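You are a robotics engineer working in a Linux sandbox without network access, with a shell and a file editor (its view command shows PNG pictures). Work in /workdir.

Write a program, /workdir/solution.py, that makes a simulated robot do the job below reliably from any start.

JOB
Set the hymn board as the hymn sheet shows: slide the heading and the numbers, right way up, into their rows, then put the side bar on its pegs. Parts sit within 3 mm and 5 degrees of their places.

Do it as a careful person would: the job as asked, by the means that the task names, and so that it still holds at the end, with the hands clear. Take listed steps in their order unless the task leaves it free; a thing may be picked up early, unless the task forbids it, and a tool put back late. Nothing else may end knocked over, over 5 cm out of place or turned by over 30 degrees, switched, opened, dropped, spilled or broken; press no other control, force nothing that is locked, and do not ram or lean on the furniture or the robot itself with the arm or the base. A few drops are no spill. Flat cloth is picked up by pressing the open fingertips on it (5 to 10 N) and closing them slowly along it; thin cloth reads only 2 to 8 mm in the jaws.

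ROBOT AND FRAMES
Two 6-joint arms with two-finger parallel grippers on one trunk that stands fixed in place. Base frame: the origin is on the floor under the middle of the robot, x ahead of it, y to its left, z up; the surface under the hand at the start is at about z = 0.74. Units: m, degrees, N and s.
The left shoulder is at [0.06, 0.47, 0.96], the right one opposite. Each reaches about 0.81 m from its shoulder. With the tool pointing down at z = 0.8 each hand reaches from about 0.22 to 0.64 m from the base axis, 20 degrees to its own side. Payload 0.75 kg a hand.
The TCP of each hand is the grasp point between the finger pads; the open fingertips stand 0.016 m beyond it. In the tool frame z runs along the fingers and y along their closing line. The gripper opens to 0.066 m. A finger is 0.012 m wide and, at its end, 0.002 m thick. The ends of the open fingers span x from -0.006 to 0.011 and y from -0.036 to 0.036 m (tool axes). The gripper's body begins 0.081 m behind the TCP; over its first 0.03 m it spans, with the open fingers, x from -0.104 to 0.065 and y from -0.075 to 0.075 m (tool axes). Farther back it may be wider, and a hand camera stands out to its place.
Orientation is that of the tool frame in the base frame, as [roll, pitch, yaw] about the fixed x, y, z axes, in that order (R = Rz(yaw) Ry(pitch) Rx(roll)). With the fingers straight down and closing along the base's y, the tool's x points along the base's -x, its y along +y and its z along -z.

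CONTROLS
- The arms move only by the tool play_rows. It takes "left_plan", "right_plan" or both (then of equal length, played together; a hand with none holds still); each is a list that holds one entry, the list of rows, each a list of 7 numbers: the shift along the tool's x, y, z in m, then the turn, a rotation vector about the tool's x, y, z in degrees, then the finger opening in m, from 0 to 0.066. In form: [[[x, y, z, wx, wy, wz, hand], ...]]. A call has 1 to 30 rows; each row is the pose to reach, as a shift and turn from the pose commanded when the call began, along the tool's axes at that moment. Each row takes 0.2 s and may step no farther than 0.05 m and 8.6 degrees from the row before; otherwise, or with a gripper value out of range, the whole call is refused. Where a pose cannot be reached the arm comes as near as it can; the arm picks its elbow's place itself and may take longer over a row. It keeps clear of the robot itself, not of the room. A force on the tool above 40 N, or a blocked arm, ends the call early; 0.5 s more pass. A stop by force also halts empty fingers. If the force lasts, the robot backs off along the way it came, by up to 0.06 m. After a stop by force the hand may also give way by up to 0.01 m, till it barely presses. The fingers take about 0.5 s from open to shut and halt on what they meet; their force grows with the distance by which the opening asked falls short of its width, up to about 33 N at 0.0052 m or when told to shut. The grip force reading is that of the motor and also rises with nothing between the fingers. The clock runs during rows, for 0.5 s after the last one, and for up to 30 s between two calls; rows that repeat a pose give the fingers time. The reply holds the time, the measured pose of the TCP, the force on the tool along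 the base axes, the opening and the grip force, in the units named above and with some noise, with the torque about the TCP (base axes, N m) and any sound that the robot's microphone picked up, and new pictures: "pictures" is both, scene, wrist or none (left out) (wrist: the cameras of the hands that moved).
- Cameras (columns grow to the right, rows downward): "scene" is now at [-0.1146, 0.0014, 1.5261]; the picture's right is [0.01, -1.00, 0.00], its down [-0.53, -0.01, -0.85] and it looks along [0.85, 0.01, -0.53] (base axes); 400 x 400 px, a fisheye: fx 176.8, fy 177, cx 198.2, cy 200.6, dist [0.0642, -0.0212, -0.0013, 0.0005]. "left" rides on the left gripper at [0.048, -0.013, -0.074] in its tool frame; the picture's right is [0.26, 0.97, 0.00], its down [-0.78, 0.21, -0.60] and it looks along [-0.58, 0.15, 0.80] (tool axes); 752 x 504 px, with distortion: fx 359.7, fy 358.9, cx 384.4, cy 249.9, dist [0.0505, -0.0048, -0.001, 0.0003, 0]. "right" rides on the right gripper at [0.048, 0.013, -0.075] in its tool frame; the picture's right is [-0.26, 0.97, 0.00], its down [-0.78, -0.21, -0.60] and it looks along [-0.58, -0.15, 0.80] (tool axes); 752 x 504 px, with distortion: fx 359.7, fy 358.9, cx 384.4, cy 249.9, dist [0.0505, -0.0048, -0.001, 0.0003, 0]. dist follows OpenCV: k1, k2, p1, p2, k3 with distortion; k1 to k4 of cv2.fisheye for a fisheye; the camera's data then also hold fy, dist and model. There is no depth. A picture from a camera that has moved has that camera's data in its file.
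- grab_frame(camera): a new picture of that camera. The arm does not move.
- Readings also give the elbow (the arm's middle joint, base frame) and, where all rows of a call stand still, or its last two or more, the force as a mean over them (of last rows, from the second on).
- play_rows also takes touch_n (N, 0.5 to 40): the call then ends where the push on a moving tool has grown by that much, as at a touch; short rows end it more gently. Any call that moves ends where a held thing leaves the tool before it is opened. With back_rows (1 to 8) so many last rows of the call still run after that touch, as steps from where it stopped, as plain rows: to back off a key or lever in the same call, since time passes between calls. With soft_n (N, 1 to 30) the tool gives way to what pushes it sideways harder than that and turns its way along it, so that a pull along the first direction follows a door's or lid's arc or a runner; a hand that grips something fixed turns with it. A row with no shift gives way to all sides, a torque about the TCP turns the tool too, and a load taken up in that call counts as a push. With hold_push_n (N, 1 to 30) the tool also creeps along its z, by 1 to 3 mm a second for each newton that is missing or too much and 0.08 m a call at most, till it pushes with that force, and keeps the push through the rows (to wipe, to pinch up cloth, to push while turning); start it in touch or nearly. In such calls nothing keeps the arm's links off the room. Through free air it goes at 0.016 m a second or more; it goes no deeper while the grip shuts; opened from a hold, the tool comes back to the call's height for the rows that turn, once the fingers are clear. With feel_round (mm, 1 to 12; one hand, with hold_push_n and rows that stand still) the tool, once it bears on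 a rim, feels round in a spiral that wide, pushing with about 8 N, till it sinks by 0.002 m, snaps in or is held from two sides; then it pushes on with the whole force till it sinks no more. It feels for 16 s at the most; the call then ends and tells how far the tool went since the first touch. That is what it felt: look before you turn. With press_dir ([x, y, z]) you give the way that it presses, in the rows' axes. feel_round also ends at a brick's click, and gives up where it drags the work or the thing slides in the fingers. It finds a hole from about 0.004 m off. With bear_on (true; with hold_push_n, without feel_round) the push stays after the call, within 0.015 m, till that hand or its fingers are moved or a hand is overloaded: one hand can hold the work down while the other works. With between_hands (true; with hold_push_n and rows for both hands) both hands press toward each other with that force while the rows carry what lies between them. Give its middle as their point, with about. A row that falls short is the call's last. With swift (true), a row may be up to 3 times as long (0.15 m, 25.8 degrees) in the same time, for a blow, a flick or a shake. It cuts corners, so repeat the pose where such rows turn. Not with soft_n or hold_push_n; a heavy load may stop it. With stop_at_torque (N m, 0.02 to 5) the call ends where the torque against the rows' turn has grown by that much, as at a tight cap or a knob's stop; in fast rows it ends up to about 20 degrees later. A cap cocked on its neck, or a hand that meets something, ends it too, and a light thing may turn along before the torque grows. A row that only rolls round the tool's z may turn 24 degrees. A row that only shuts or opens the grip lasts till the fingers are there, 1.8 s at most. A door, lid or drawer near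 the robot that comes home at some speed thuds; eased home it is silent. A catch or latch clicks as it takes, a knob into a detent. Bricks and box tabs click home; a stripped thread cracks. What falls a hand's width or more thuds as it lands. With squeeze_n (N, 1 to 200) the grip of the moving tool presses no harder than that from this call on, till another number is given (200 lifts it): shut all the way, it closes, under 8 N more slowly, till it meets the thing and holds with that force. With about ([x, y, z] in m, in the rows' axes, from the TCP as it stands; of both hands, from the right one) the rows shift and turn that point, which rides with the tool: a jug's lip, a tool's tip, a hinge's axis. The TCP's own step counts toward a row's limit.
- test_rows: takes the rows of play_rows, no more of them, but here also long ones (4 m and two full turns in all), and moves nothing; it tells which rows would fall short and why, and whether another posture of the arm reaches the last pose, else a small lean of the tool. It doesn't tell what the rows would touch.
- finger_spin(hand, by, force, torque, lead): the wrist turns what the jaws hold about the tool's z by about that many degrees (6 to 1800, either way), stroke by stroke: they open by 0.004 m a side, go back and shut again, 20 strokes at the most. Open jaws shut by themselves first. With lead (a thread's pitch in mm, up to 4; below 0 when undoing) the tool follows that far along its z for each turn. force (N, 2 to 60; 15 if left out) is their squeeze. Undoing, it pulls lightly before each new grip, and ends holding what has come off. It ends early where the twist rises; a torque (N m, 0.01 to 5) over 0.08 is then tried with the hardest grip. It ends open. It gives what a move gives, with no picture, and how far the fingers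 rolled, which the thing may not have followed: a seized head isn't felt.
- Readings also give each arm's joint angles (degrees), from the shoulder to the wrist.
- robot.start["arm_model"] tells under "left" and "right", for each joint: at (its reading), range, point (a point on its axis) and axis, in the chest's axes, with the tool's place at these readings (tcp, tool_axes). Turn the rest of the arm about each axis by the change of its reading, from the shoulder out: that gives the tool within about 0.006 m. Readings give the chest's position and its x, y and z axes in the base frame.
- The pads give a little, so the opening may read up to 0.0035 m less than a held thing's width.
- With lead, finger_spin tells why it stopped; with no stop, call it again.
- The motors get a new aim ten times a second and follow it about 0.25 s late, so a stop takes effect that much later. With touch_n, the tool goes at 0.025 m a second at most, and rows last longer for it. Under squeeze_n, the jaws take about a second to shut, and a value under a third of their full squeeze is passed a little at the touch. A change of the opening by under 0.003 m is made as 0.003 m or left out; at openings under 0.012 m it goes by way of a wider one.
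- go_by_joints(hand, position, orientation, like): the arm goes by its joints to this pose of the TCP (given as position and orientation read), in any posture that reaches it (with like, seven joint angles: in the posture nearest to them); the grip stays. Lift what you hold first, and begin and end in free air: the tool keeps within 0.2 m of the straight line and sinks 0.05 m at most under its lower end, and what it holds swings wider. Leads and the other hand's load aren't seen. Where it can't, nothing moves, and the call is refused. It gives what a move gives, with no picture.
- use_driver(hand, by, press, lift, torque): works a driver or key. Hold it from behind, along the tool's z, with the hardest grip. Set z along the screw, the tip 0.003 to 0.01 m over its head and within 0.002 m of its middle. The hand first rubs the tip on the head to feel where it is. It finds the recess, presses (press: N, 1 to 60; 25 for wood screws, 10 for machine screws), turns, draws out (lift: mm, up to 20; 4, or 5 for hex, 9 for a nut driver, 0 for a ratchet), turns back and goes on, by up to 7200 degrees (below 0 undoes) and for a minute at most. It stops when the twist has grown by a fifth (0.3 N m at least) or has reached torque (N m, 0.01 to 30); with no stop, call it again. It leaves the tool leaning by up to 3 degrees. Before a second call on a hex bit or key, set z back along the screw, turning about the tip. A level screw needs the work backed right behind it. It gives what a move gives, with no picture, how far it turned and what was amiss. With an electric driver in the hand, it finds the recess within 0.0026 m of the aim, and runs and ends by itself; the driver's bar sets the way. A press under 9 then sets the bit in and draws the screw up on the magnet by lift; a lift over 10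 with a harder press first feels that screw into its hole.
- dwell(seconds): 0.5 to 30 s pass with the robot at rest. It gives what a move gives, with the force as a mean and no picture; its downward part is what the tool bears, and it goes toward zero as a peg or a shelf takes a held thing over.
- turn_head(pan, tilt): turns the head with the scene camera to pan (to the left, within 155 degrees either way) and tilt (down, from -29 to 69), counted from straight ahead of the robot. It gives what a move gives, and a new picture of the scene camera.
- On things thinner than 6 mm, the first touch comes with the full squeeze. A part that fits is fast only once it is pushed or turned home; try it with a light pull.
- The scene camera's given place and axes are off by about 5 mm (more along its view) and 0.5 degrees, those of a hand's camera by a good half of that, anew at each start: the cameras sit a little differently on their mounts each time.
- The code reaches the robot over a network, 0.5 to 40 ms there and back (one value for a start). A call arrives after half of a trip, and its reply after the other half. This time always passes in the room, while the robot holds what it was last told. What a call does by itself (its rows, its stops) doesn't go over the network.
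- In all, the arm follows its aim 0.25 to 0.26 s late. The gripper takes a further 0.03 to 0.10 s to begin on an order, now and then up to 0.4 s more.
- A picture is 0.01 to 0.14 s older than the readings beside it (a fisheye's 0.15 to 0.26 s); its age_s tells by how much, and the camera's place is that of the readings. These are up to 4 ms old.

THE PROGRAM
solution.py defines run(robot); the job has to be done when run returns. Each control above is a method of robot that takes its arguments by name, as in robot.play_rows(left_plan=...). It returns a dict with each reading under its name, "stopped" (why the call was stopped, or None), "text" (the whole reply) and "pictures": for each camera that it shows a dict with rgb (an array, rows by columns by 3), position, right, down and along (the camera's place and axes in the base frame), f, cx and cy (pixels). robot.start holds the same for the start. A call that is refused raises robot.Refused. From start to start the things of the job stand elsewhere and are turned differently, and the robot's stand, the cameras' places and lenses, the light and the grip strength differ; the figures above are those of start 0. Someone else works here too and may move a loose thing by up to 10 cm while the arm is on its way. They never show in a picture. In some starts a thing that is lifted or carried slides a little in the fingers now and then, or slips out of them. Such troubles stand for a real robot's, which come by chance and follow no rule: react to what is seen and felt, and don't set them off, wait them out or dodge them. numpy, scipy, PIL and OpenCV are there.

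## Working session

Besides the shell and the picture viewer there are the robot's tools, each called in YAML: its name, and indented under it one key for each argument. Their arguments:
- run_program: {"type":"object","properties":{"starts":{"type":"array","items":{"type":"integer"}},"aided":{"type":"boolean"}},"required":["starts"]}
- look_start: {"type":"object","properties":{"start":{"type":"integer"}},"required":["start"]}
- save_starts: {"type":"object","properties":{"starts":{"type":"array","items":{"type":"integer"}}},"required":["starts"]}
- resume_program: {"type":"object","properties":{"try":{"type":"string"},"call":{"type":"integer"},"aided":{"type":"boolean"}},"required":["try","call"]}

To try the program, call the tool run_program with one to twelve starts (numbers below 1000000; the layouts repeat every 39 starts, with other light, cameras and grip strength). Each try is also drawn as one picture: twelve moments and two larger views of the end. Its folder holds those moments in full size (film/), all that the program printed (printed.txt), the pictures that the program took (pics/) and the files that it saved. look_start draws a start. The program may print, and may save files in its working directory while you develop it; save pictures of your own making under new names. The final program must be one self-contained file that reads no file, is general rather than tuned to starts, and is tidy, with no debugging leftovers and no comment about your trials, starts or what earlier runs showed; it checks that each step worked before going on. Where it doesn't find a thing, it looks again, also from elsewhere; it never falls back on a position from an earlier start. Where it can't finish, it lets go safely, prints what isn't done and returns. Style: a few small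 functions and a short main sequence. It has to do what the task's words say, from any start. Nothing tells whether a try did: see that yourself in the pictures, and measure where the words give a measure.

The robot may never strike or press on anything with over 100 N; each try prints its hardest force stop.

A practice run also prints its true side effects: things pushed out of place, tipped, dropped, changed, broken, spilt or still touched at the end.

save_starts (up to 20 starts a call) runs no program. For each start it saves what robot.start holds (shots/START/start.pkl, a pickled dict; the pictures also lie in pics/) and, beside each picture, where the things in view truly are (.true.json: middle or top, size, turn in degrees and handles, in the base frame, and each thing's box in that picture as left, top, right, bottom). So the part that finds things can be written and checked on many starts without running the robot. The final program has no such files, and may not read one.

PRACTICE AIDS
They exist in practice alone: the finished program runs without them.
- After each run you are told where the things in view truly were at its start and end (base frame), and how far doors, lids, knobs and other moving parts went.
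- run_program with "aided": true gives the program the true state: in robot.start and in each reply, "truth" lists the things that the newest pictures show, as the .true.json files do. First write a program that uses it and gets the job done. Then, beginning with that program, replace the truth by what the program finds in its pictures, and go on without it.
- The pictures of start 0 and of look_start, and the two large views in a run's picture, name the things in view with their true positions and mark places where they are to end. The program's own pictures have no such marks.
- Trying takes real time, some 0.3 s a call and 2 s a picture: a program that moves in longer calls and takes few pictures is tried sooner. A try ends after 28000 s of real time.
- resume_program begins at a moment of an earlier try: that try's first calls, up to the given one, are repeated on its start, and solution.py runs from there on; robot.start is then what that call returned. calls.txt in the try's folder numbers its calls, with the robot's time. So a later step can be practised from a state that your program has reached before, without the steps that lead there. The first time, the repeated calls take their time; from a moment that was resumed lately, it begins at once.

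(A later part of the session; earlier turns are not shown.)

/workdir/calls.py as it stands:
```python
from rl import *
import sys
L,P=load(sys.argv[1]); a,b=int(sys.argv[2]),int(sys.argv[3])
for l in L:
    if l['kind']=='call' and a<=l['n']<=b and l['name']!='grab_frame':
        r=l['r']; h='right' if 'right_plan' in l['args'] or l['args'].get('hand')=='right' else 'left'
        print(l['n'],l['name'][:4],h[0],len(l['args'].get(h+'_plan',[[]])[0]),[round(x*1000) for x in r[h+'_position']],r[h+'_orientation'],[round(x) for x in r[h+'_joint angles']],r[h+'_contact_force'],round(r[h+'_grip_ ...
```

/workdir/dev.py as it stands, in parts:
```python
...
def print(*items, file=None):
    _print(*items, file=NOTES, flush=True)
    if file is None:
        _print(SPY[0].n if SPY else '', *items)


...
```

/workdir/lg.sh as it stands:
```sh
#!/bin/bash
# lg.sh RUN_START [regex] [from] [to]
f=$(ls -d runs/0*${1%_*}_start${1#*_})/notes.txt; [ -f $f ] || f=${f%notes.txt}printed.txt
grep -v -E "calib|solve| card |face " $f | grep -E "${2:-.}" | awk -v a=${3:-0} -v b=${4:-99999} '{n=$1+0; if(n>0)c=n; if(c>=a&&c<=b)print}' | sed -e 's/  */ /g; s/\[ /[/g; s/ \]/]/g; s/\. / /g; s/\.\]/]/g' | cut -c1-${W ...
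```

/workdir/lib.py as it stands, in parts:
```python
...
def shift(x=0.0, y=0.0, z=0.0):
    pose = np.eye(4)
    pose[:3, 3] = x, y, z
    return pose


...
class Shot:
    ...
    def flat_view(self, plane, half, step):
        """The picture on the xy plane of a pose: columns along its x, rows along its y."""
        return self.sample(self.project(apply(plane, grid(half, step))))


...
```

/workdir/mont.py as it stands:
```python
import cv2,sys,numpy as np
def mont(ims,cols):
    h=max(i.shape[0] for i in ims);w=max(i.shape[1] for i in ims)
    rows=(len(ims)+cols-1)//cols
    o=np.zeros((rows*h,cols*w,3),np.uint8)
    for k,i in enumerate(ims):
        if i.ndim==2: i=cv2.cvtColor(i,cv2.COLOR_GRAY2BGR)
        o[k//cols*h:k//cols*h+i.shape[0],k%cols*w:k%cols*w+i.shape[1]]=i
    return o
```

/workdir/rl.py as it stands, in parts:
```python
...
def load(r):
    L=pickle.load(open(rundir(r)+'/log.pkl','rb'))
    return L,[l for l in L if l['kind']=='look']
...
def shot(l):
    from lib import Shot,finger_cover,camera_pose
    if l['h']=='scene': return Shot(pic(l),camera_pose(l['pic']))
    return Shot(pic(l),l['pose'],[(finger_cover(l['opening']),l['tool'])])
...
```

run_program:
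  starts: [79,81,82,84,85,88,89,90,91,93,94,96]

```text
start 79: the program ran to its end; ended at 1166 s after 568 calls; force stops 0; side effects: none; picture: runs/034_start79/film.png
truly, at the start (base frame, m): hymn board middle [0.431, 0.046, 0.754], turned -84.0 degrees; side bar middle [0.438, 0.388, 0.747], turned -91.0 degrees; number card middle [0.373, 0.228, 0.754], turned -84.0 degrees; number card middle [0.451, 0.3, 0.754], turned -88.0 degrees; number card middle [0.455, 0.233, 0.754], turned -88.0 degrees; number card middle [0.287, 0.292, 0.754], turned -89.0 degrees; number card middle [0.533, 0.305, 0.754], turned -86.0 degrees; number card middle [0.298, -0.217, 0.754], turned -106.0 degrees; number card middle [0.291, 0.224, 0.754], turned -87.0 degrees; number card middle [0.378, -0.236, 0.754], turned -103.0 degrees; number card middle [0.369, 0.296, 0.754], turned -87.0 degrees; number card middle [0.537, 0.237, 0.754], turned -88.0 degrees; number card middle [0.314, -0.151, 0.754], turned -103.0 degrees; number card middle [0.394, -0.17, 0.754], turned -102.0 degrees; heading card middle [0.49, -0.228, 0.754], turned -102.0 degrees; card rest middle [0.412, 0.264, 0.746], turned -87.0 degrees
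truly, at the end (base frame, m): hymn board middle [0.44, 0.053, 0.754], turned -86.0 degrees; side bar middle [0.425, -0.031, 0.759], turned -86.0 degrees; number card middle [0.298, 0.045, 0.754], turned -86.0 degrees; number card middle [0.301, 0.007, 0.754], turned -86.0 degrees; number card middle [0.483, 0.019, 0.754], turned -86.0 degrees; number card middle [0.361, 0.01, 0.754], turned -86.0 degrees; number card middle [0.419, 0.053, 0.754], turned -86.0 degrees; number card middle [0.422, 0.015, 0.754], turned -86.0 degrees; number card middle [0.357, 0.087, 0.754], turned -86.0 degrees; number card middle [0.358, 0.049, 0.754], turned -86.0 degrees; number card middle [0.416, 0.091, 0.754], turned -86.0 degrees; number card middle [0.295, 0.083, 0.754], turned -86.0 degrees; number card middle [0.477, 0.095, 0.754], turned -86.0 degrees; number card middle [0.48, 0.057, 0.754], turned -86.0 degrees; heading card middle [0.541, 0.061, 0.754], turned -86.0 degrees; brass keeper middle [0.297, -0.465, 0.748], turned -98.0 degrees

start 81: the program ran to its end; ended at 2067 s after 971 calls; force stops 1, the hardest at 49 N; side effects: none; picture: runs/034_start81/film.png
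truly, at the start (base frame, m): hymn board middle [0.391, 0.027, 0.754], turned -89.0 degrees; side bar middle [0.362, 0.383, 0.747], turned 75.0 degrees; number card middle [0.333, 0.195, 0.754], turned -88.0 degrees; number card middle [0.416, 0.263, 0.754], turned -91.0 degrees; number card middle [0.415, 0.195, 0.754], turned -92.0 degrees; number card middle [0.252, 0.264, 0.754], turned -93.0 degrees; number card middle [0.498, 0.262, 0.754], turned -90.0 degrees; number card middle [0.258, -0.28, 0.754], turned -99.0 degrees; number card middle [0.251, 0.196, 0.754], turned -90.0 degrees; number card middle [0.34, -0.291, 0.754], turned -96.0 degrees; number card middle [0.334, 0.263, 0.754], turned -91.0 degrees; number card middle [0.497, 0.194, 0.754], turned -92.0 degrees; number card middle [0.267, -0.213, 0.754], turned -97.0 degrees; number card middle [0.348, -0.223, 0.754], turned -96.0 degrees; heading card middle [0.45, -0.27, 0.754], turned -96.0 degrees; card rest middle [0.384, -0.262, 0.746], turned -97.0 degrees
truly, at the end (base frame, m): hymn board middle [0.394, 0.027, 0.754], turned -88.0 degrees; side bar middle [0.376, -0.057, 0.759], turned 92.0 degrees; number card middle [0.251, 0.024, 0.754], turned -88.0 degrees; number card middle [0.252, -0.014, 0.754], turned -88.0 degrees; number card middle [0.435, -0.009, 0.754], turned -88.0 degrees; number card middle [0.371, 0.065, 0.754], turned -88.0 degrees; number card middle [0.373, 0.027, 0.754], turned -89.0 degrees; number card middle [0.374, -0.011, 0.754], turned -89.0 degrees; number card middle [0.311, 0.064, 0.754], turned -88.0 degrees; number card middle [0.312, 0.026, 0.754], turned -88.0 degrees; number card middle [0.313, -0.012, 0.754], turned -88.0 degrees; number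 card middle [0.25, 0.062, 0.754], turned -88.0 degrees; number card middle [0.432, 0.067, 0.754], turned -88.0 degrees; number card middle [0.433, 0.029, 0.754], turned -88.0 degrees; heading card middle [0.495, 0.031, 0.754], turned -88.0 degrees; ticket drum middle [0.436, -0.473, 0.795], turned 156.0 degrees
59 trying again: the right arm was stopped: stopped in row 15 (right hand): the force on the tool passed its limit at 49 N (the readings are from after the stop); the commanded pose is now the measured one
89 trying again: the fingers missed the part
119 trying again: the fingers missed the part
149 trying again: the fingers missed the part
179 trying again: the fingers missed the part
209 trying again: the fingers missed the part
296 trying again: a part is not where it was
757 trying again: the left arm did not get where it was sent
782 trying again: the left arm did not get where it was sent
806 trying again: the left arm did not get where it was sent
817 trying again: a part is not where it was
840 trying again: the left arm did not get where it was sent
865 trying again: the left arm did not get where it was sent
889 trying again: the left arm did not get where it was sent
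914 trying again: the left arm did not get where it was sent

start 82: the program ran to its end; ended at 1850 s after 987 calls; force stops 0; side effects: none; picture: runs/034_start82/film.png
truly, at the start (base frame, m): hymn board middle [0.434, 0.039, 0.754], turned -87.0 degrees; side bar middle [0.408, 0.419, 0.747], turned -101.0 degrees; number card middle [0.387, 0.21, 0.754], turned -87.0 degrees; number card middle [0.469, 0.278, 0.754], turned -91.0 degrees; number card middle [0.469, 0.21, 0.754], turned -91.0 degrees; number card middle [0.305, 0.278, 0.754], turned -92.0 degrees; number card middle [0.551, 0.278, 0.754], turned -89.0 degrees; number card middle [0.313, -0.226, 0.754], turned -87.0 degrees; number card middle [0.305, 0.21, 0.754], turned -90.0 degrees; number card middle [0.395, -0.219, 0.754], turned -85.0 degrees; number card middle [0.387, 0.278, 0.754], turned -90.0 degrees; number card middle [0.551, 0.21, 0.754], turned -91.0 degrees; number card middle [0.308, -0.158, 0.754], turned -85.0 degrees; number card middle [0.39, -0.151, 0.754], turned -84.0 degrees; heading card middle [0.499, -0.176, 0.754], turned -84.0 degrees; card rest middle [0.428, 0.244, 0.746], turned -90.0 degrees
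truly, at the end (base frame, m): hymn board middle [0.439, 0.031, 0.754], turned -89.0 degrees; side bar middle [0.419, -0.052, 0.759], turned -89.0 degrees; number card middle [0.296, 0.029, 0.754], turned -89.0 degrees; number card middle [0.297, -0.009, 0.754], turned -89.0 degrees; number card middle [0.48, -0.005, 0.754], turned -89.0 degrees; number card middle [0.358, -0.008, 0.754], turned -89.0 degrees; number card middle [0.418, 0.031, 0.754], turned -89.0 degrees; number card middle [0.295, 0.067, 0.754], turned -89.0 degrees; number card middle [0.356, 0.068, 0.754], turned -89.0 degrees; number card middle [0.357, 0.03, 0.754], turned -89.0 degrees; number card middle [0.417, 0.069, 0.754], turned -89.0 degrees; number card middle [0.419, -0.007, 0.754], turned -89.0 degrees; number card middle [0.478, 0.071, 0.754], turned -89.0 degrees; number card middle [0.479, 0.033, 0.754], turned -89.0 degrees; heading card middle [0.54, 0.034, 0.754], turned -89.0 degrees; ticket drum middle [0.471, -0.425, 0.795], turned 180.0 degrees
757 trying again: the part does not go in
876 trying again: the board is not where it was

start 84: the program ran to its end; ended at 1312 s after 638 calls; force stops 0; side effects: none; picture: runs/034_start84/film.png
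truly, at the start (base frame, m): hymn board middle [0.436, 0.141, 0.754], turned -88.0 degrees; side bar middle [0.482, 0.542, 0.747], turned -90.0 degrees; number card middle [0.426, 0.343, 0.754], turned -87.0 degrees; number card middle [0.508, 0.411, 0.754], turned -90.0 degrees; number card middle [0.508, 0.343, 0.754], turned -91.0 degrees; number card middle [0.344, 0.41, 0.754], turned -92.0 degrees; number card middle [0.59, 0.412, 0.754], turned -89.0 degrees; number card middle [0.338, -0.092, 0.754], turned -99.0 degrees; number card middle [0.344, 0.342, 0.754], turned -89.0 degrees; number card middle [0.42, -0.101, 0.754], turned -96.0 degrees; number card middle [0.426, 0.411, 0.754], turned -90.0 degrees; number card middle [0.59, 0.344, 0.754], turned -91.0 degrees; number card middle [0.346, -0.024, 0.754], turned -97.0 degrees; number card middle [0.428, -0.034, 0.754], turned -95.0 degrees; heading card middle [0.53, -0.08, 0.754], turned -96.0 degrees; card rest middle [0.465, -0.072, 0.746], turned -97.0 degrees
truly, at the end (base frame, m): hymn board middle [0.448, 0.141, 0.754], turned -89.0 degrees; side bar middle [0.429, 0.057, 0.759], turned -89.0 degrees; number card middle [0.305, 0.139, 0.754], turned -89.0 degrees; number card middle [0.306, 0.101, 0.754], turned -89.0 degrees; number card middle [0.489, 0.104, 0.754], turned -89.0 degrees; number card middle [0.427, 0.179, 0.754], turned -89.0 degrees; number card middle [0.365, 0.178, 0.754], turned -89.0 degrees; number card middle [0.304, 0.177, 0.754], turned -89.0 degrees; number card middle [0.427, 0.141, 0.754], turned -89.0 degrees; number card middle [0.366, 0.14, 0.754], turned -89.0 degrees; number card middle [0.367, 0.102, 0.754], turned -89.0 degrees; number card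 middle [0.428, 0.103, 0.754], turned -89.0 degrees; number card middle [0.487, 0.18, 0.754], turned -89.0 degrees; number card middle [0.488, 0.142, 0.754], turned -89.0 degrees; heading card middle [0.549, 0.143, 0.754], turned -89.0 degrees; raffle sign middle [0.292, -0.565, 0.768], turned -90.0 degrees
159 trying again: the left arm was stopped: stopped in row 15 (left hand): the held thing left the tool; the commanded pose is now the measured one
421 trying again: the left arm was stopped: stopped in row 7 (left hand): the held thing left the tool; the commanded pose is now the measured one
525 trying again: a part is not where it was

start 85: the program ran to its end; ended at 1342 s after 699 calls; force stops 0; side effects: none; picture: runs/034_start85/film.png
truly, at the start (base frame, m): hymn board middle [0.457, 0.115, 0.754], turned -90.0 degrees; side bar middle [0.459, 0.458, 0.747], turned -98.0 degrees; number card middle [0.362, 0.284, 0.754], turned -88.0 degrees; number card middle [0.445, 0.351, 0.754], turned -91.0 degrees; number card middle [0.444, 0.283, 0.754], turned -92.0 degrees; number card middle [0.281, 0.353, 0.754], turned -93.0 degrees; number card middle [0.527, 0.35, 0.754], turned -89.0 degrees; number card middle [0.297, -0.136, 0.754], turned -91.0 degrees; number card middle [0.28, 0.285, 0.754], turned -90.0 degrees; number card middle [0.379, -0.134, 0.754], turned -88.0 degrees; number card middle [0.363, 0.352, 0.754], turned -91.0 degrees; number card middle [0.526, 0.282, 0.754], turned -92.0 degrees; number card middle [0.296, -0.068, 0.754], turned -89.0 degrees; number card middle [0.378, -0.066, 0.754], turned -87.0 degrees; heading card middle [0.485, -0.097, 0.754], turned -88.0 degrees; card rest middle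 [0.403, 0.318, 0.746], turned -91.0 degrees
truly, at the end (base frame, m): hymn board middle [0.45, 0.105, 0.754], turned -89.0 degrees; side bar middle [0.431, 0.021, 0.759], turned -89.0 degrees; number card middle [0.489, 0.144, 0.754], turned -89.0 degrees; number card middle [0.49, 0.106, 0.754], turned -89.0 degrees; number card middle [0.491, 0.068, 0.754], turned -89.0 degrees; number card middle [0.429, 0.143, 0.754], turned -89.0 degrees; number card middle [0.429, 0.105, 0.754], turned -89.0 degrees; number card middle [0.306, 0.141, 0.754], turned -89.0 degrees; number card middle [0.367, 0.142, 0.754], turned -89.0 degrees; number card middle [0.368, 0.104, 0.754], turned -89.0 degrees; number card middle [0.369, 0.066, 0.754], turned -89.0 degrees; number card middle [0.43, 0.066, 0.754], turned -89.0 degrees; number card middle [0.307, 0.103, 0.754], turned -89.0 degrees; number card middle [0.308, 0.065, 0.754], turned -89.0 degrees; heading card middle [0.551, 0.107, 0.754], turned -89.0 degrees; brass keeper middle [0.297, -0.415, 0.748], turned -98.0 degrees
126 trying again: a part is not where it was

start 88: the program ran to its end; ended at 1242 s after 574 calls; force stops 0; side effects: none; picture: runs/034_start88/film.png
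truly, at the start (base frame, m): hymn board middle [0.469, 0.05, 0.754], turned -89.0 degrees; side bar middle [0.481, 0.455, 0.747], turned 87.0 degrees; number card middle [0.423, 0.214, 0.754], turned -88.0 degrees; number card middle [0.506, 0.282, 0.754], turned -91.0 degrees; number card middle [0.505, 0.214, 0.754], turned -92.0 degrees; number card middle [0.342, 0.283, 0.754], turned -93.0 degrees; number card middle [0.588, 0.281, 0.754], turned -90.0 degrees; number card middle [0.374, -0.281, 0.754], turned -74.0 degrees; number card middle [0.341, 0.215, 0.754], turned -90.0 degrees; number card middle [0.452, -0.255, 0.754], turned -71.0 degrees; number card middle [0.424, 0.282, 0.754], turned -91.0 degrees; number card middle [0.587, 0.213, 0.754], turned -92.0 degrees; number card middle [0.353, -0.216, 0.754], turned -72.0 degrees; number card middle [0.431, -0.191, 0.754], turned -70.0 degrees; heading card middle [0.543, -0.19, 0.754], turned -71.0 degrees; card rest middle [0.465, 0.248, 0.746], turned -91.0 degrees
truly, at the end (base frame, m): hymn board middle [0.467, 0.067, 0.754], turned -89.0 degrees; side bar middle [0.448, -0.016, 0.759], turned 91.0 degrees; number card middle [0.325, 0.066, 0.754], turned -89.0 degrees; number card middle [0.325, 0.028, 0.754], turned -89.0 degrees; number card middle [0.508, 0.03, 0.754], turned -89.0 degrees; number card middle [0.386, 0.029, 0.754], turned -89.0 degrees; number card middle [0.446, 0.068, 0.754], turned -89.0 degrees; number card middle [0.324, 0.104, 0.754], turned -89.0 degrees; number card middle [0.384, 0.105, 0.754], turned -89.0 degrees; number card middle [0.386, 0.067, 0.754], turned -89.0 degrees; number card middle [0.446, 0.106, 0.754], turned -89.0 degrees; number card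 middle [0.447, 0.029, 0.754], turned -89.0 degrees; number card middle [0.506, 0.106, 0.754], turned -89.0 degrees; number card middle [0.508, 0.068, 0.754], turned -89.0 degrees; heading card middle [0.569, 0.069, 0.754], turned -89.0 degrees; brass keeper middle [0.347, -0.465, 0.748], turned -98.0 degrees

start 89: the program ran to its end; ended at 1427 s after 682 calls; force stops 0; side effects: none; picture: runs/034_start89/film.png
truly, at the start (base frame, m): hymn board middle [0.483, -0.06, 0.754], turned -92.0 degrees; side bar middle [0.483, 0.337, 0.747], turned -104.0 degrees; number card middle [0.464, 0.127, 0.754], turned -87.0 degrees; number card middle [0.546, 0.195, 0.754], turned -91.0 degrees; number card middle [0.546, 0.127, 0.754], turned -91.0 degrees; number card middle [0.382, 0.194, 0.754], turned -92.0 degrees; number card middle [0.628, 0.195, 0.754], turned -89.0 degrees; number card middle [0.41, -0.31, 0.754], turned -104.0 degrees; number card middle [0.382, 0.126, 0.754], turned -90.0 degrees; number card middle [0.49, -0.326, 0.754], turned -101.0 degrees; number card middle [0.464, 0.195, 0.754], turned -90.0 degrees; number card middle [0.628, 0.127, 0.754], turned -91.0 degrees; number card middle [0.424, -0.243, 0.754], turned -102.0 degrees; number card middle [0.504, -0.26, 0.754], turned -100.0 degrees; heading card middle [0.601, -0.315, 0.754], turned -101.0 degrees; card rest middle [0.505, 0.161, 0.746], turned -90.0 degrees
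truly, at the end (base frame, m): hymn board middle [0.484, -0.059, 0.754], turned -92.0 degrees; side bar middle [0.46, -0.142, 0.759], turned -92.0 degrees; number card middle [0.341, -0.054, 0.754], turned -92.0 degrees; number card middle [0.34, -0.092, 0.754], turned -92.0 degrees; number card middle [0.523, -0.098, 0.754], turned -92.0 degrees; number card middle [0.401, -0.094, 0.754], turned -92.0 degrees; number card middle [0.403, -0.018, 0.754], turned -92.0 degrees; number card middle [0.462, -0.096, 0.754], turned -92.0 degrees; number card middle [0.463, -0.058, 0.754], turned -92.0 degrees; number card middle [0.401, -0.056, 0.754], turned -92.0 degrees; number card middle [0.464, -0.02, 0.754], turned -92.0 degrees; number card middle [0.342, -0.016, 0.754], turned -92.0 degrees; number card middle [0.525, -0.022, 0.754], turned -92.0 degrees; number card middle [0.524, -0.06, 0.754], turned -92.0 degrees; heading card middle [0.585, -0.062, 0.754], turned -92.0 degrees; folded teal t-shirt middle [0.458, 0.543, 0.791], turned -90.0 degrees

start 90: the program ran to its end; ended at 1519 s after 708 calls; force stops 0; side effects: none; picture: runs/034_start90/film.png
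truly, at the start (base frame, m): hymn board middle [0.456, -0.028, 0.754], turned -92.0 degrees; side bar middle [0.402, 0.37, 0.747], turned 78.0 degrees; number card middle [0.363, 0.183, 0.754], turned -93.0 degrees; number card middle [0.452, 0.242, 0.754], turned -96.0 degrees; number card middle [0.445, 0.174, 0.754], turned -97.0 degrees; number card middle [0.288, 0.258, 0.754], turned -98.0 degrees; number card middle [0.533, 0.234, 0.754], turned -95.0 degrees; number card middle [0.35, -0.351, 0.754], turned -82.0 degrees; number card middle [0.282, 0.191, 0.754], turned -95.0 degrees; number card middle [0.431, -0.337, 0.754], turned -79.0 degrees; number card middle [0.37, 0.25, 0.754], turned -96.0 degrees; number card middle [0.526, 0.166, 0.754], turned -97.0 degrees; number card middle [0.338, -0.285, 0.754], turned -80.0 degrees; number card middle [0.419, -0.27, 0.754], turned -78.0 degrees; heading card middle [0.53, -0.285, 0.754], turned -79.0 degrees; card rest middle [0.407, 0.212, 0.746], turned -96.0 degrees
truly, at the end (base frame, m): hymn board middle [0.457, -0.026, 0.754], turned -92.0 degrees; side bar middle [0.433, -0.109, 0.759], turned 88.0 degrees; number card middle [0.314, -0.021, 0.754], turned -92.0 degrees; number card middle [0.313, -0.059, 0.754], turned -92.0 degrees; number card middle [0.496, -0.065, 0.754], turned -92.0 degrees; number card middle [0.374, -0.061, 0.754], turned -92.0 degrees; number card middle [0.436, -0.025, 0.754], turned -92.0 degrees; number card middle [0.435, -0.063, 0.754], turned -92.0 degrees; number card middle [0.376, 0.015, 0.754], turned -92.0 degrees; number card middle [0.375, -0.023, 0.754], turned -92.0 degrees; number card middle [0.437, 0.013, 0.754], turned -92.0 degrees; number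 card middle [0.315, 0.017, 0.754], turned -92.0 degrees; number card middle [0.498, 0.011, 0.754], turned -92.0 degrees; number card middle [0.497, -0.027, 0.754], turned -92.0 degrees; heading card middle [0.558, -0.029, 0.754], turned -92.0 degrees; folded teal t-shirt middle [0.408, 0.543, 0.791], turned -90.0 degrees
333 trying again: the left arm was stopped: stopped in row 14 (left hand): the held thing left the tool; the commanded pose is now the measured one
351 trying again: the right arm did not get where it was sent

start 91: the program ran to its end; ended at 1706 s after 853 calls; force stops 1, the hardest at 40 N; side effects: none; picture: runs/034_start91/film.png
truly, at the start (base frame, m): hymn board middle [0.55, -0.044, 0.754], turned -86.0 degrees; side bar middle [0.523, 0.367, 0.747], turned -86.0 degrees; number card middle [0.518, 0.194, 0.754], turned -99.0 degrees; number card middle [0.611, 0.245, 0.754], turned -102.0 degrees; number card middle [0.598, 0.178, 0.754], turned -102.0 degrees; number card middle [0.45, 0.276, 0.754], turned -103.0 degrees; number card middle [0.692, 0.229, 0.754], turned -100.0 degrees; number card middle [0.446, -0.326, 0.754], turned -91.0 degrees; number card middle [0.437, 0.21, 0.754], turned -101.0 degrees; number card middle [0.528, -0.324, 0.754], turned -88.0 degrees; number card middle [0.531, 0.261, 0.754], turned -101.0 degrees; number card middle [0.679, 0.163, 0.754], turned -102.0 degrees; number card middle [0.444, -0.258, 0.754], turned -89.0 degrees; number card middle [0.526, -0.256, 0.754], turned -87.0 degrees; heading card middle [0.634, -0.288, 0.754], turned -88.0 degrees; card rest middle [0.568, -0.289, 0.746], turned -89.0 degrees
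truly, at the end (base frame, m): hymn board middle [0.555, -0.035, 0.754], turned -84.0 degrees; side bar middle [0.543, -0.12, 0.759], turned -84.0 degrees; number card middle [0.413, -0.05, 0.754], turned -84.0 degrees; number card middle [0.417, -0.087, 0.754], turned -84.0 degrees; number card middle [0.53, 0.001, 0.754], turned -84.0 degrees; number card middle [0.469, -0.005, 0.754], turned -84.0 degrees; number card middle [0.538, -0.074, 0.754], turned -84.0 degrees; number card middle [0.534, -0.037, 0.754], turned -84.0 degrees; number card middle [0.473, -0.043, 0.754], turned -84.0 degrees; number card middle [0.478, -0.081, 0.754], turned -84.0 degrees; number card middle [0.408, -0.012, 0.754], turned -84.0 degrees; number card middle [0.59, 0.008, 0.754], turned -84.0 degrees; number card middle [0.594, -0.03, 0.754], turned -84.0 degrees; heading card middle [0.655, -0.024, 0.754], turned -84.0 degrees; brass keeper middle [0.397, -0.49, 0.748], turned -82.0 degrees; folded teal t-shirt middle [0.508, 0.543, 0.791], turned -90.0 degrees
634 trying again: the right arm was stopped: stopped in row 7 (right hand): the force on the tool passed its limit at 40 N (the readings are from after the stop); the commanded pose is now the measured one

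start 93: the program ran to its end; ended at 1763 s after 919 calls; force stops 0; side effects: none; picture: runs/034_start93/film.png
truly, at the start (base frame, m): hymn board middle [0.451, -0.05, 0.754], turned -87.0 degrees; side bar middle [0.432, 0.355, 0.747], turned 83.0 degrees; number card middle [0.42, 0.146, 0.754], turned -89.0 degrees; number card middle [0.503, 0.212, 0.754], turned -92.0 degrees; number card middle [0.502, 0.144, 0.754], turned -92.0 degrees; number card middle [0.339, 0.215, 0.754], turned -93.0 degrees; number card middle [0.585, 0.211, 0.754], turned -90.0 degrees; number card middle [0.283, -0.317, 0.754], turned -90.0 degrees; number card middle [0.338, 0.147, 0.754], turned -91.0 degrees; number card middle [0.365, -0.314, 0.754], turned -87.0 degrees; number card middle [0.421, 0.214, 0.754], turned -91.0 degrees; number card middle [0.583, 0.143, 0.754], turned -92.0 degrees; number card middle [0.281, -0.249, 0.754], turned -88.0 degrees; number card middle [0.363, -0.246, 0.754], turned -86.0 degrees; heading card middle [0.47, -0.277, 0.754], turned -87.0 degrees; card rest middle [0.461, 0.179, 0.746], turned -91.0 degrees
truly, at the end (base frame, m): hymn board middle [0.452, -0.048, 0.754], turned -87.0 degrees; side bar middle [0.437, -0.131, 0.759], turned 93.0 degrees; number card middle [0.309, -0.056, 0.754], turned -87.0 degrees; number card middle [0.312, -0.093, 0.754], turned -87.0 degrees; number card middle [0.495, -0.082, 0.754], turned -87.0 degrees; number card middle [0.373, -0.09, 0.754], turned -87.0 degrees; number card middle [0.431, -0.048, 0.754], turned -87.0 degrees; number card middle [0.434, -0.086, 0.754], turned -87.0 degrees; number card middle [0.368, -0.014, 0.754], turned -87.0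 degrees; number card middle [0.37, -0.052, 0.754], turned -87.0 degrees; number card middle [0.429, -0.01, 0.754], turned -87.0 degrees; number card middle [0.307, -0.018, 0.754], turned -87.0 degrees; number card middle [0.49, -0.007, 0.754], turned -87.0 degrees; number card middle [0.492, -0.045, 0.754], turned -87.0 degrees; heading card middle [0.554, -0.041, 0.754], turned -87.0 degrees; folded teal t-shirt middle [0.408, 0.543, 0.791], turned -90.0 degrees
273 trying again: the right arm was stopped: stopped in row 12 (right hand): the held thing left the tool; the commanded pose is now the measured one
347 trying again: the part does not go in
401 trying again: the right arm was stopped: stopped in row 9 (right hand): the held thing left the tool; the commanded pose is now the measured one
623 trying again: the right arm was stopped: stopped in row 22 (right hand): the held thing left the tool; the commanded pose is now the measured one

start 94: the program ran to its end; ended at 1898 s after 910 calls; force stops 0; side effects: none; picture: runs/034_start94/film.png
truly, at the start (base frame, m): hymn board middle [0.558, 0.122, 0.754], turned -89.0 degrees; side bar middle [0.579, 0.494, 0.747], turned -93.0 degrees; number card middle [0.499, 0.297, 0.754], turned -87.0 degrees; number card middle [0.58, 0.367, 0.754], turned -90.0 degrees; number card middle [0.581, 0.299, 0.754], turned -90.0 degrees; number card middle [0.416, 0.364, 0.754], turned -91.0 degrees; number card middle [0.662, 0.368, 0.754], turned -88.0 degrees; number card middle [0.418, -0.135, 0.754], turned -106.0 degrees; number card middle [0.417, 0.296, 0.754], turned -89.0 degrees; number card middle [0.497, -0.155, 0.754], turned -103.0 degrees; number card middle [0.498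, 0.365, 0.754], turned -89.0 degrees; number card middle [0.663, 0.3, 0.754], turned -90.0 degrees; number card middle [0.434, -0.069, 0.754], turned -104.0 degrees; number card middle [0.514, -0.089, 0.754], turned -102.0 degrees; heading card middle [0.609, -0.148, 0.754], turned -103.0 degrees; card rest middle [0.54, 0.332, 0.746], turned -89.0 degrees
truly, at the end (base frame, m): hymn board middle [0.559, 0.114, 0.754], turned -91.0 degrees; side bar middle [0.536, 0.031, 0.759], turned -91.0 degrees; number card middle [0.416, 0.118, 0.754], turned -91.0 degrees; number card middle [0.599, 0.114, 0.754], turned -91.0 degrees; number card middle [0.598, 0.075, 0.754], turned -91.0 degrees; number card middle [0.539, 0.153, 0.754], turned -91.0 degrees; number card middle [0.478, 0.155, 0.754], turned -91.0 degrees; number card middle [0.417, 0.156, 0.754], turned -91.0 degrees; number card middle [0.538, 0.115, 0.754], turned -91.0 degrees; number card middle [0.477, 0.117, 0.754], turned -91.0 degrees; number card middle [0.476, 0.079, 0.754], turned -91.0 degrees; number card middle [0.537, 0.077, 0.754], turned -91.0 degrees; number card middle [0.6, 0.152, 0.754], turned -91.0 degrees; number card middle [0.415, 0.08, 0.754], turned -91.0 degrees; heading card middle [0.66, 0.113, 0.754], turned -91.0 degrees; brass keeper middle [0.397, -0.415, 0.748], turned -98.0 degrees
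66 trying again: the fingers missed the part
89 trying again: the part has turned between the fingers
118 trying again: the fingers missed the part
247 trying again: a part is not where it was
262 trying again: a part is not where it was
669 trying again: a part is not where it was
727 trying again: a part is not where it was
744 trying again: the left arm did not get where it was sent
772 trying again: the fingers missed the part
790 trying again: the left arm did not get where it was sent
806 trying again: the fingers missed the part
837 trying again: the fingers missed the part

start 96: the program ran to its end; ended at 1973 s after 964 calls; force stops 0; side effects: none; picture: runs/034_start96/film.png
truly, at the start (base frame, m): hymn board middle [0.431, 0.067, 0.754], turned -89.0 degrees; side bar middle [0.418, 0.448, 0.747], turned -93.0 degrees; number card middle [0.397, 0.251, 0.754], turned -90.0 degrees; number card middle [0.482, 0.315, 0.754], turned -93.0 degrees; number card middle [0.479, 0.247, 0.754], turned -93.0 degrees; number card middle [0.318, 0.322, 0.754], turned -94.0 degrees; number card middle [0.563, 0.312, 0.754], turned -91.0 degrees; number card middle [0.336, -0.224, 0.754], turned -85.0 degrees; number card middle [0.315, 0.254, 0.754], turned -92.0 degrees; number card middle [0.418, -0.214, 0.754], turned -83.0 degrees; number card middle [0.4, 0.319, 0.754], turned -93.0 degrees; number card middle [0.561, 0.244, 0.754], turned -94.0 degrees; number card middle [0.328, -0.157, 0.754], turned -83.0 degrees; number card middle [0.41, -0.147, 0.754], turned -82.0 degrees; heading card middle [0.52, -0.168, 0.754], turned -82.0 degrees; card rest middle [0.439, 0.283, 0.746], turned -92.0 degrees
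truly, at the end (base frame, m): hymn board middle [0.436, 0.065, 0.754], turned -87.0 degrees; side bar middle [0.419, -0.019, 0.759], turned -87.0 degrees; number card middle [0.293, 0.058, 0.754], turned -87.0 degrees; number card middle [0.295, 0.02, 0.754], turned -87.0 degrees; number card middle [0.478, 0.03, 0.754], turned -87.0 degrees; number card middle [0.356, 0.023, 0.754], turned -87.0 degrees; number card middle [0.351, 0.099, 0.754], turned -87.0 degrees; number card middle [0.291, 0.096, 0.754], turned -87.0 degrees; number card middle [0.415, 0.064, 0.754], turned -87.0 degrees; number card middle [0.354, 0.061, 0.754], turned -87.0 degrees; number card middle [0.412, 0.102, 0.754], turned -87.0 degrees; number card middle [0.416, 0.026, 0.754], turned -87.0 degrees; number card middle [0.473, 0.106, 0.754], turned -87.0 degrees; number card middle [0.475, 0.068, 0.754], turned -87.0 degrees; heading card middle [0.537, 0.071, 0.754], turned -87.0 degrees; brass keeper middle [0.297, -0.465, 0.748], turned -98.0 degrees
205 trying again: the part has turned between the fingers
285 trying again: the part has turned between the fingers
599 trying again: the part has turned between the fingers
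795 trying again: the part does not go in
903 trying again: the part does not go in
```

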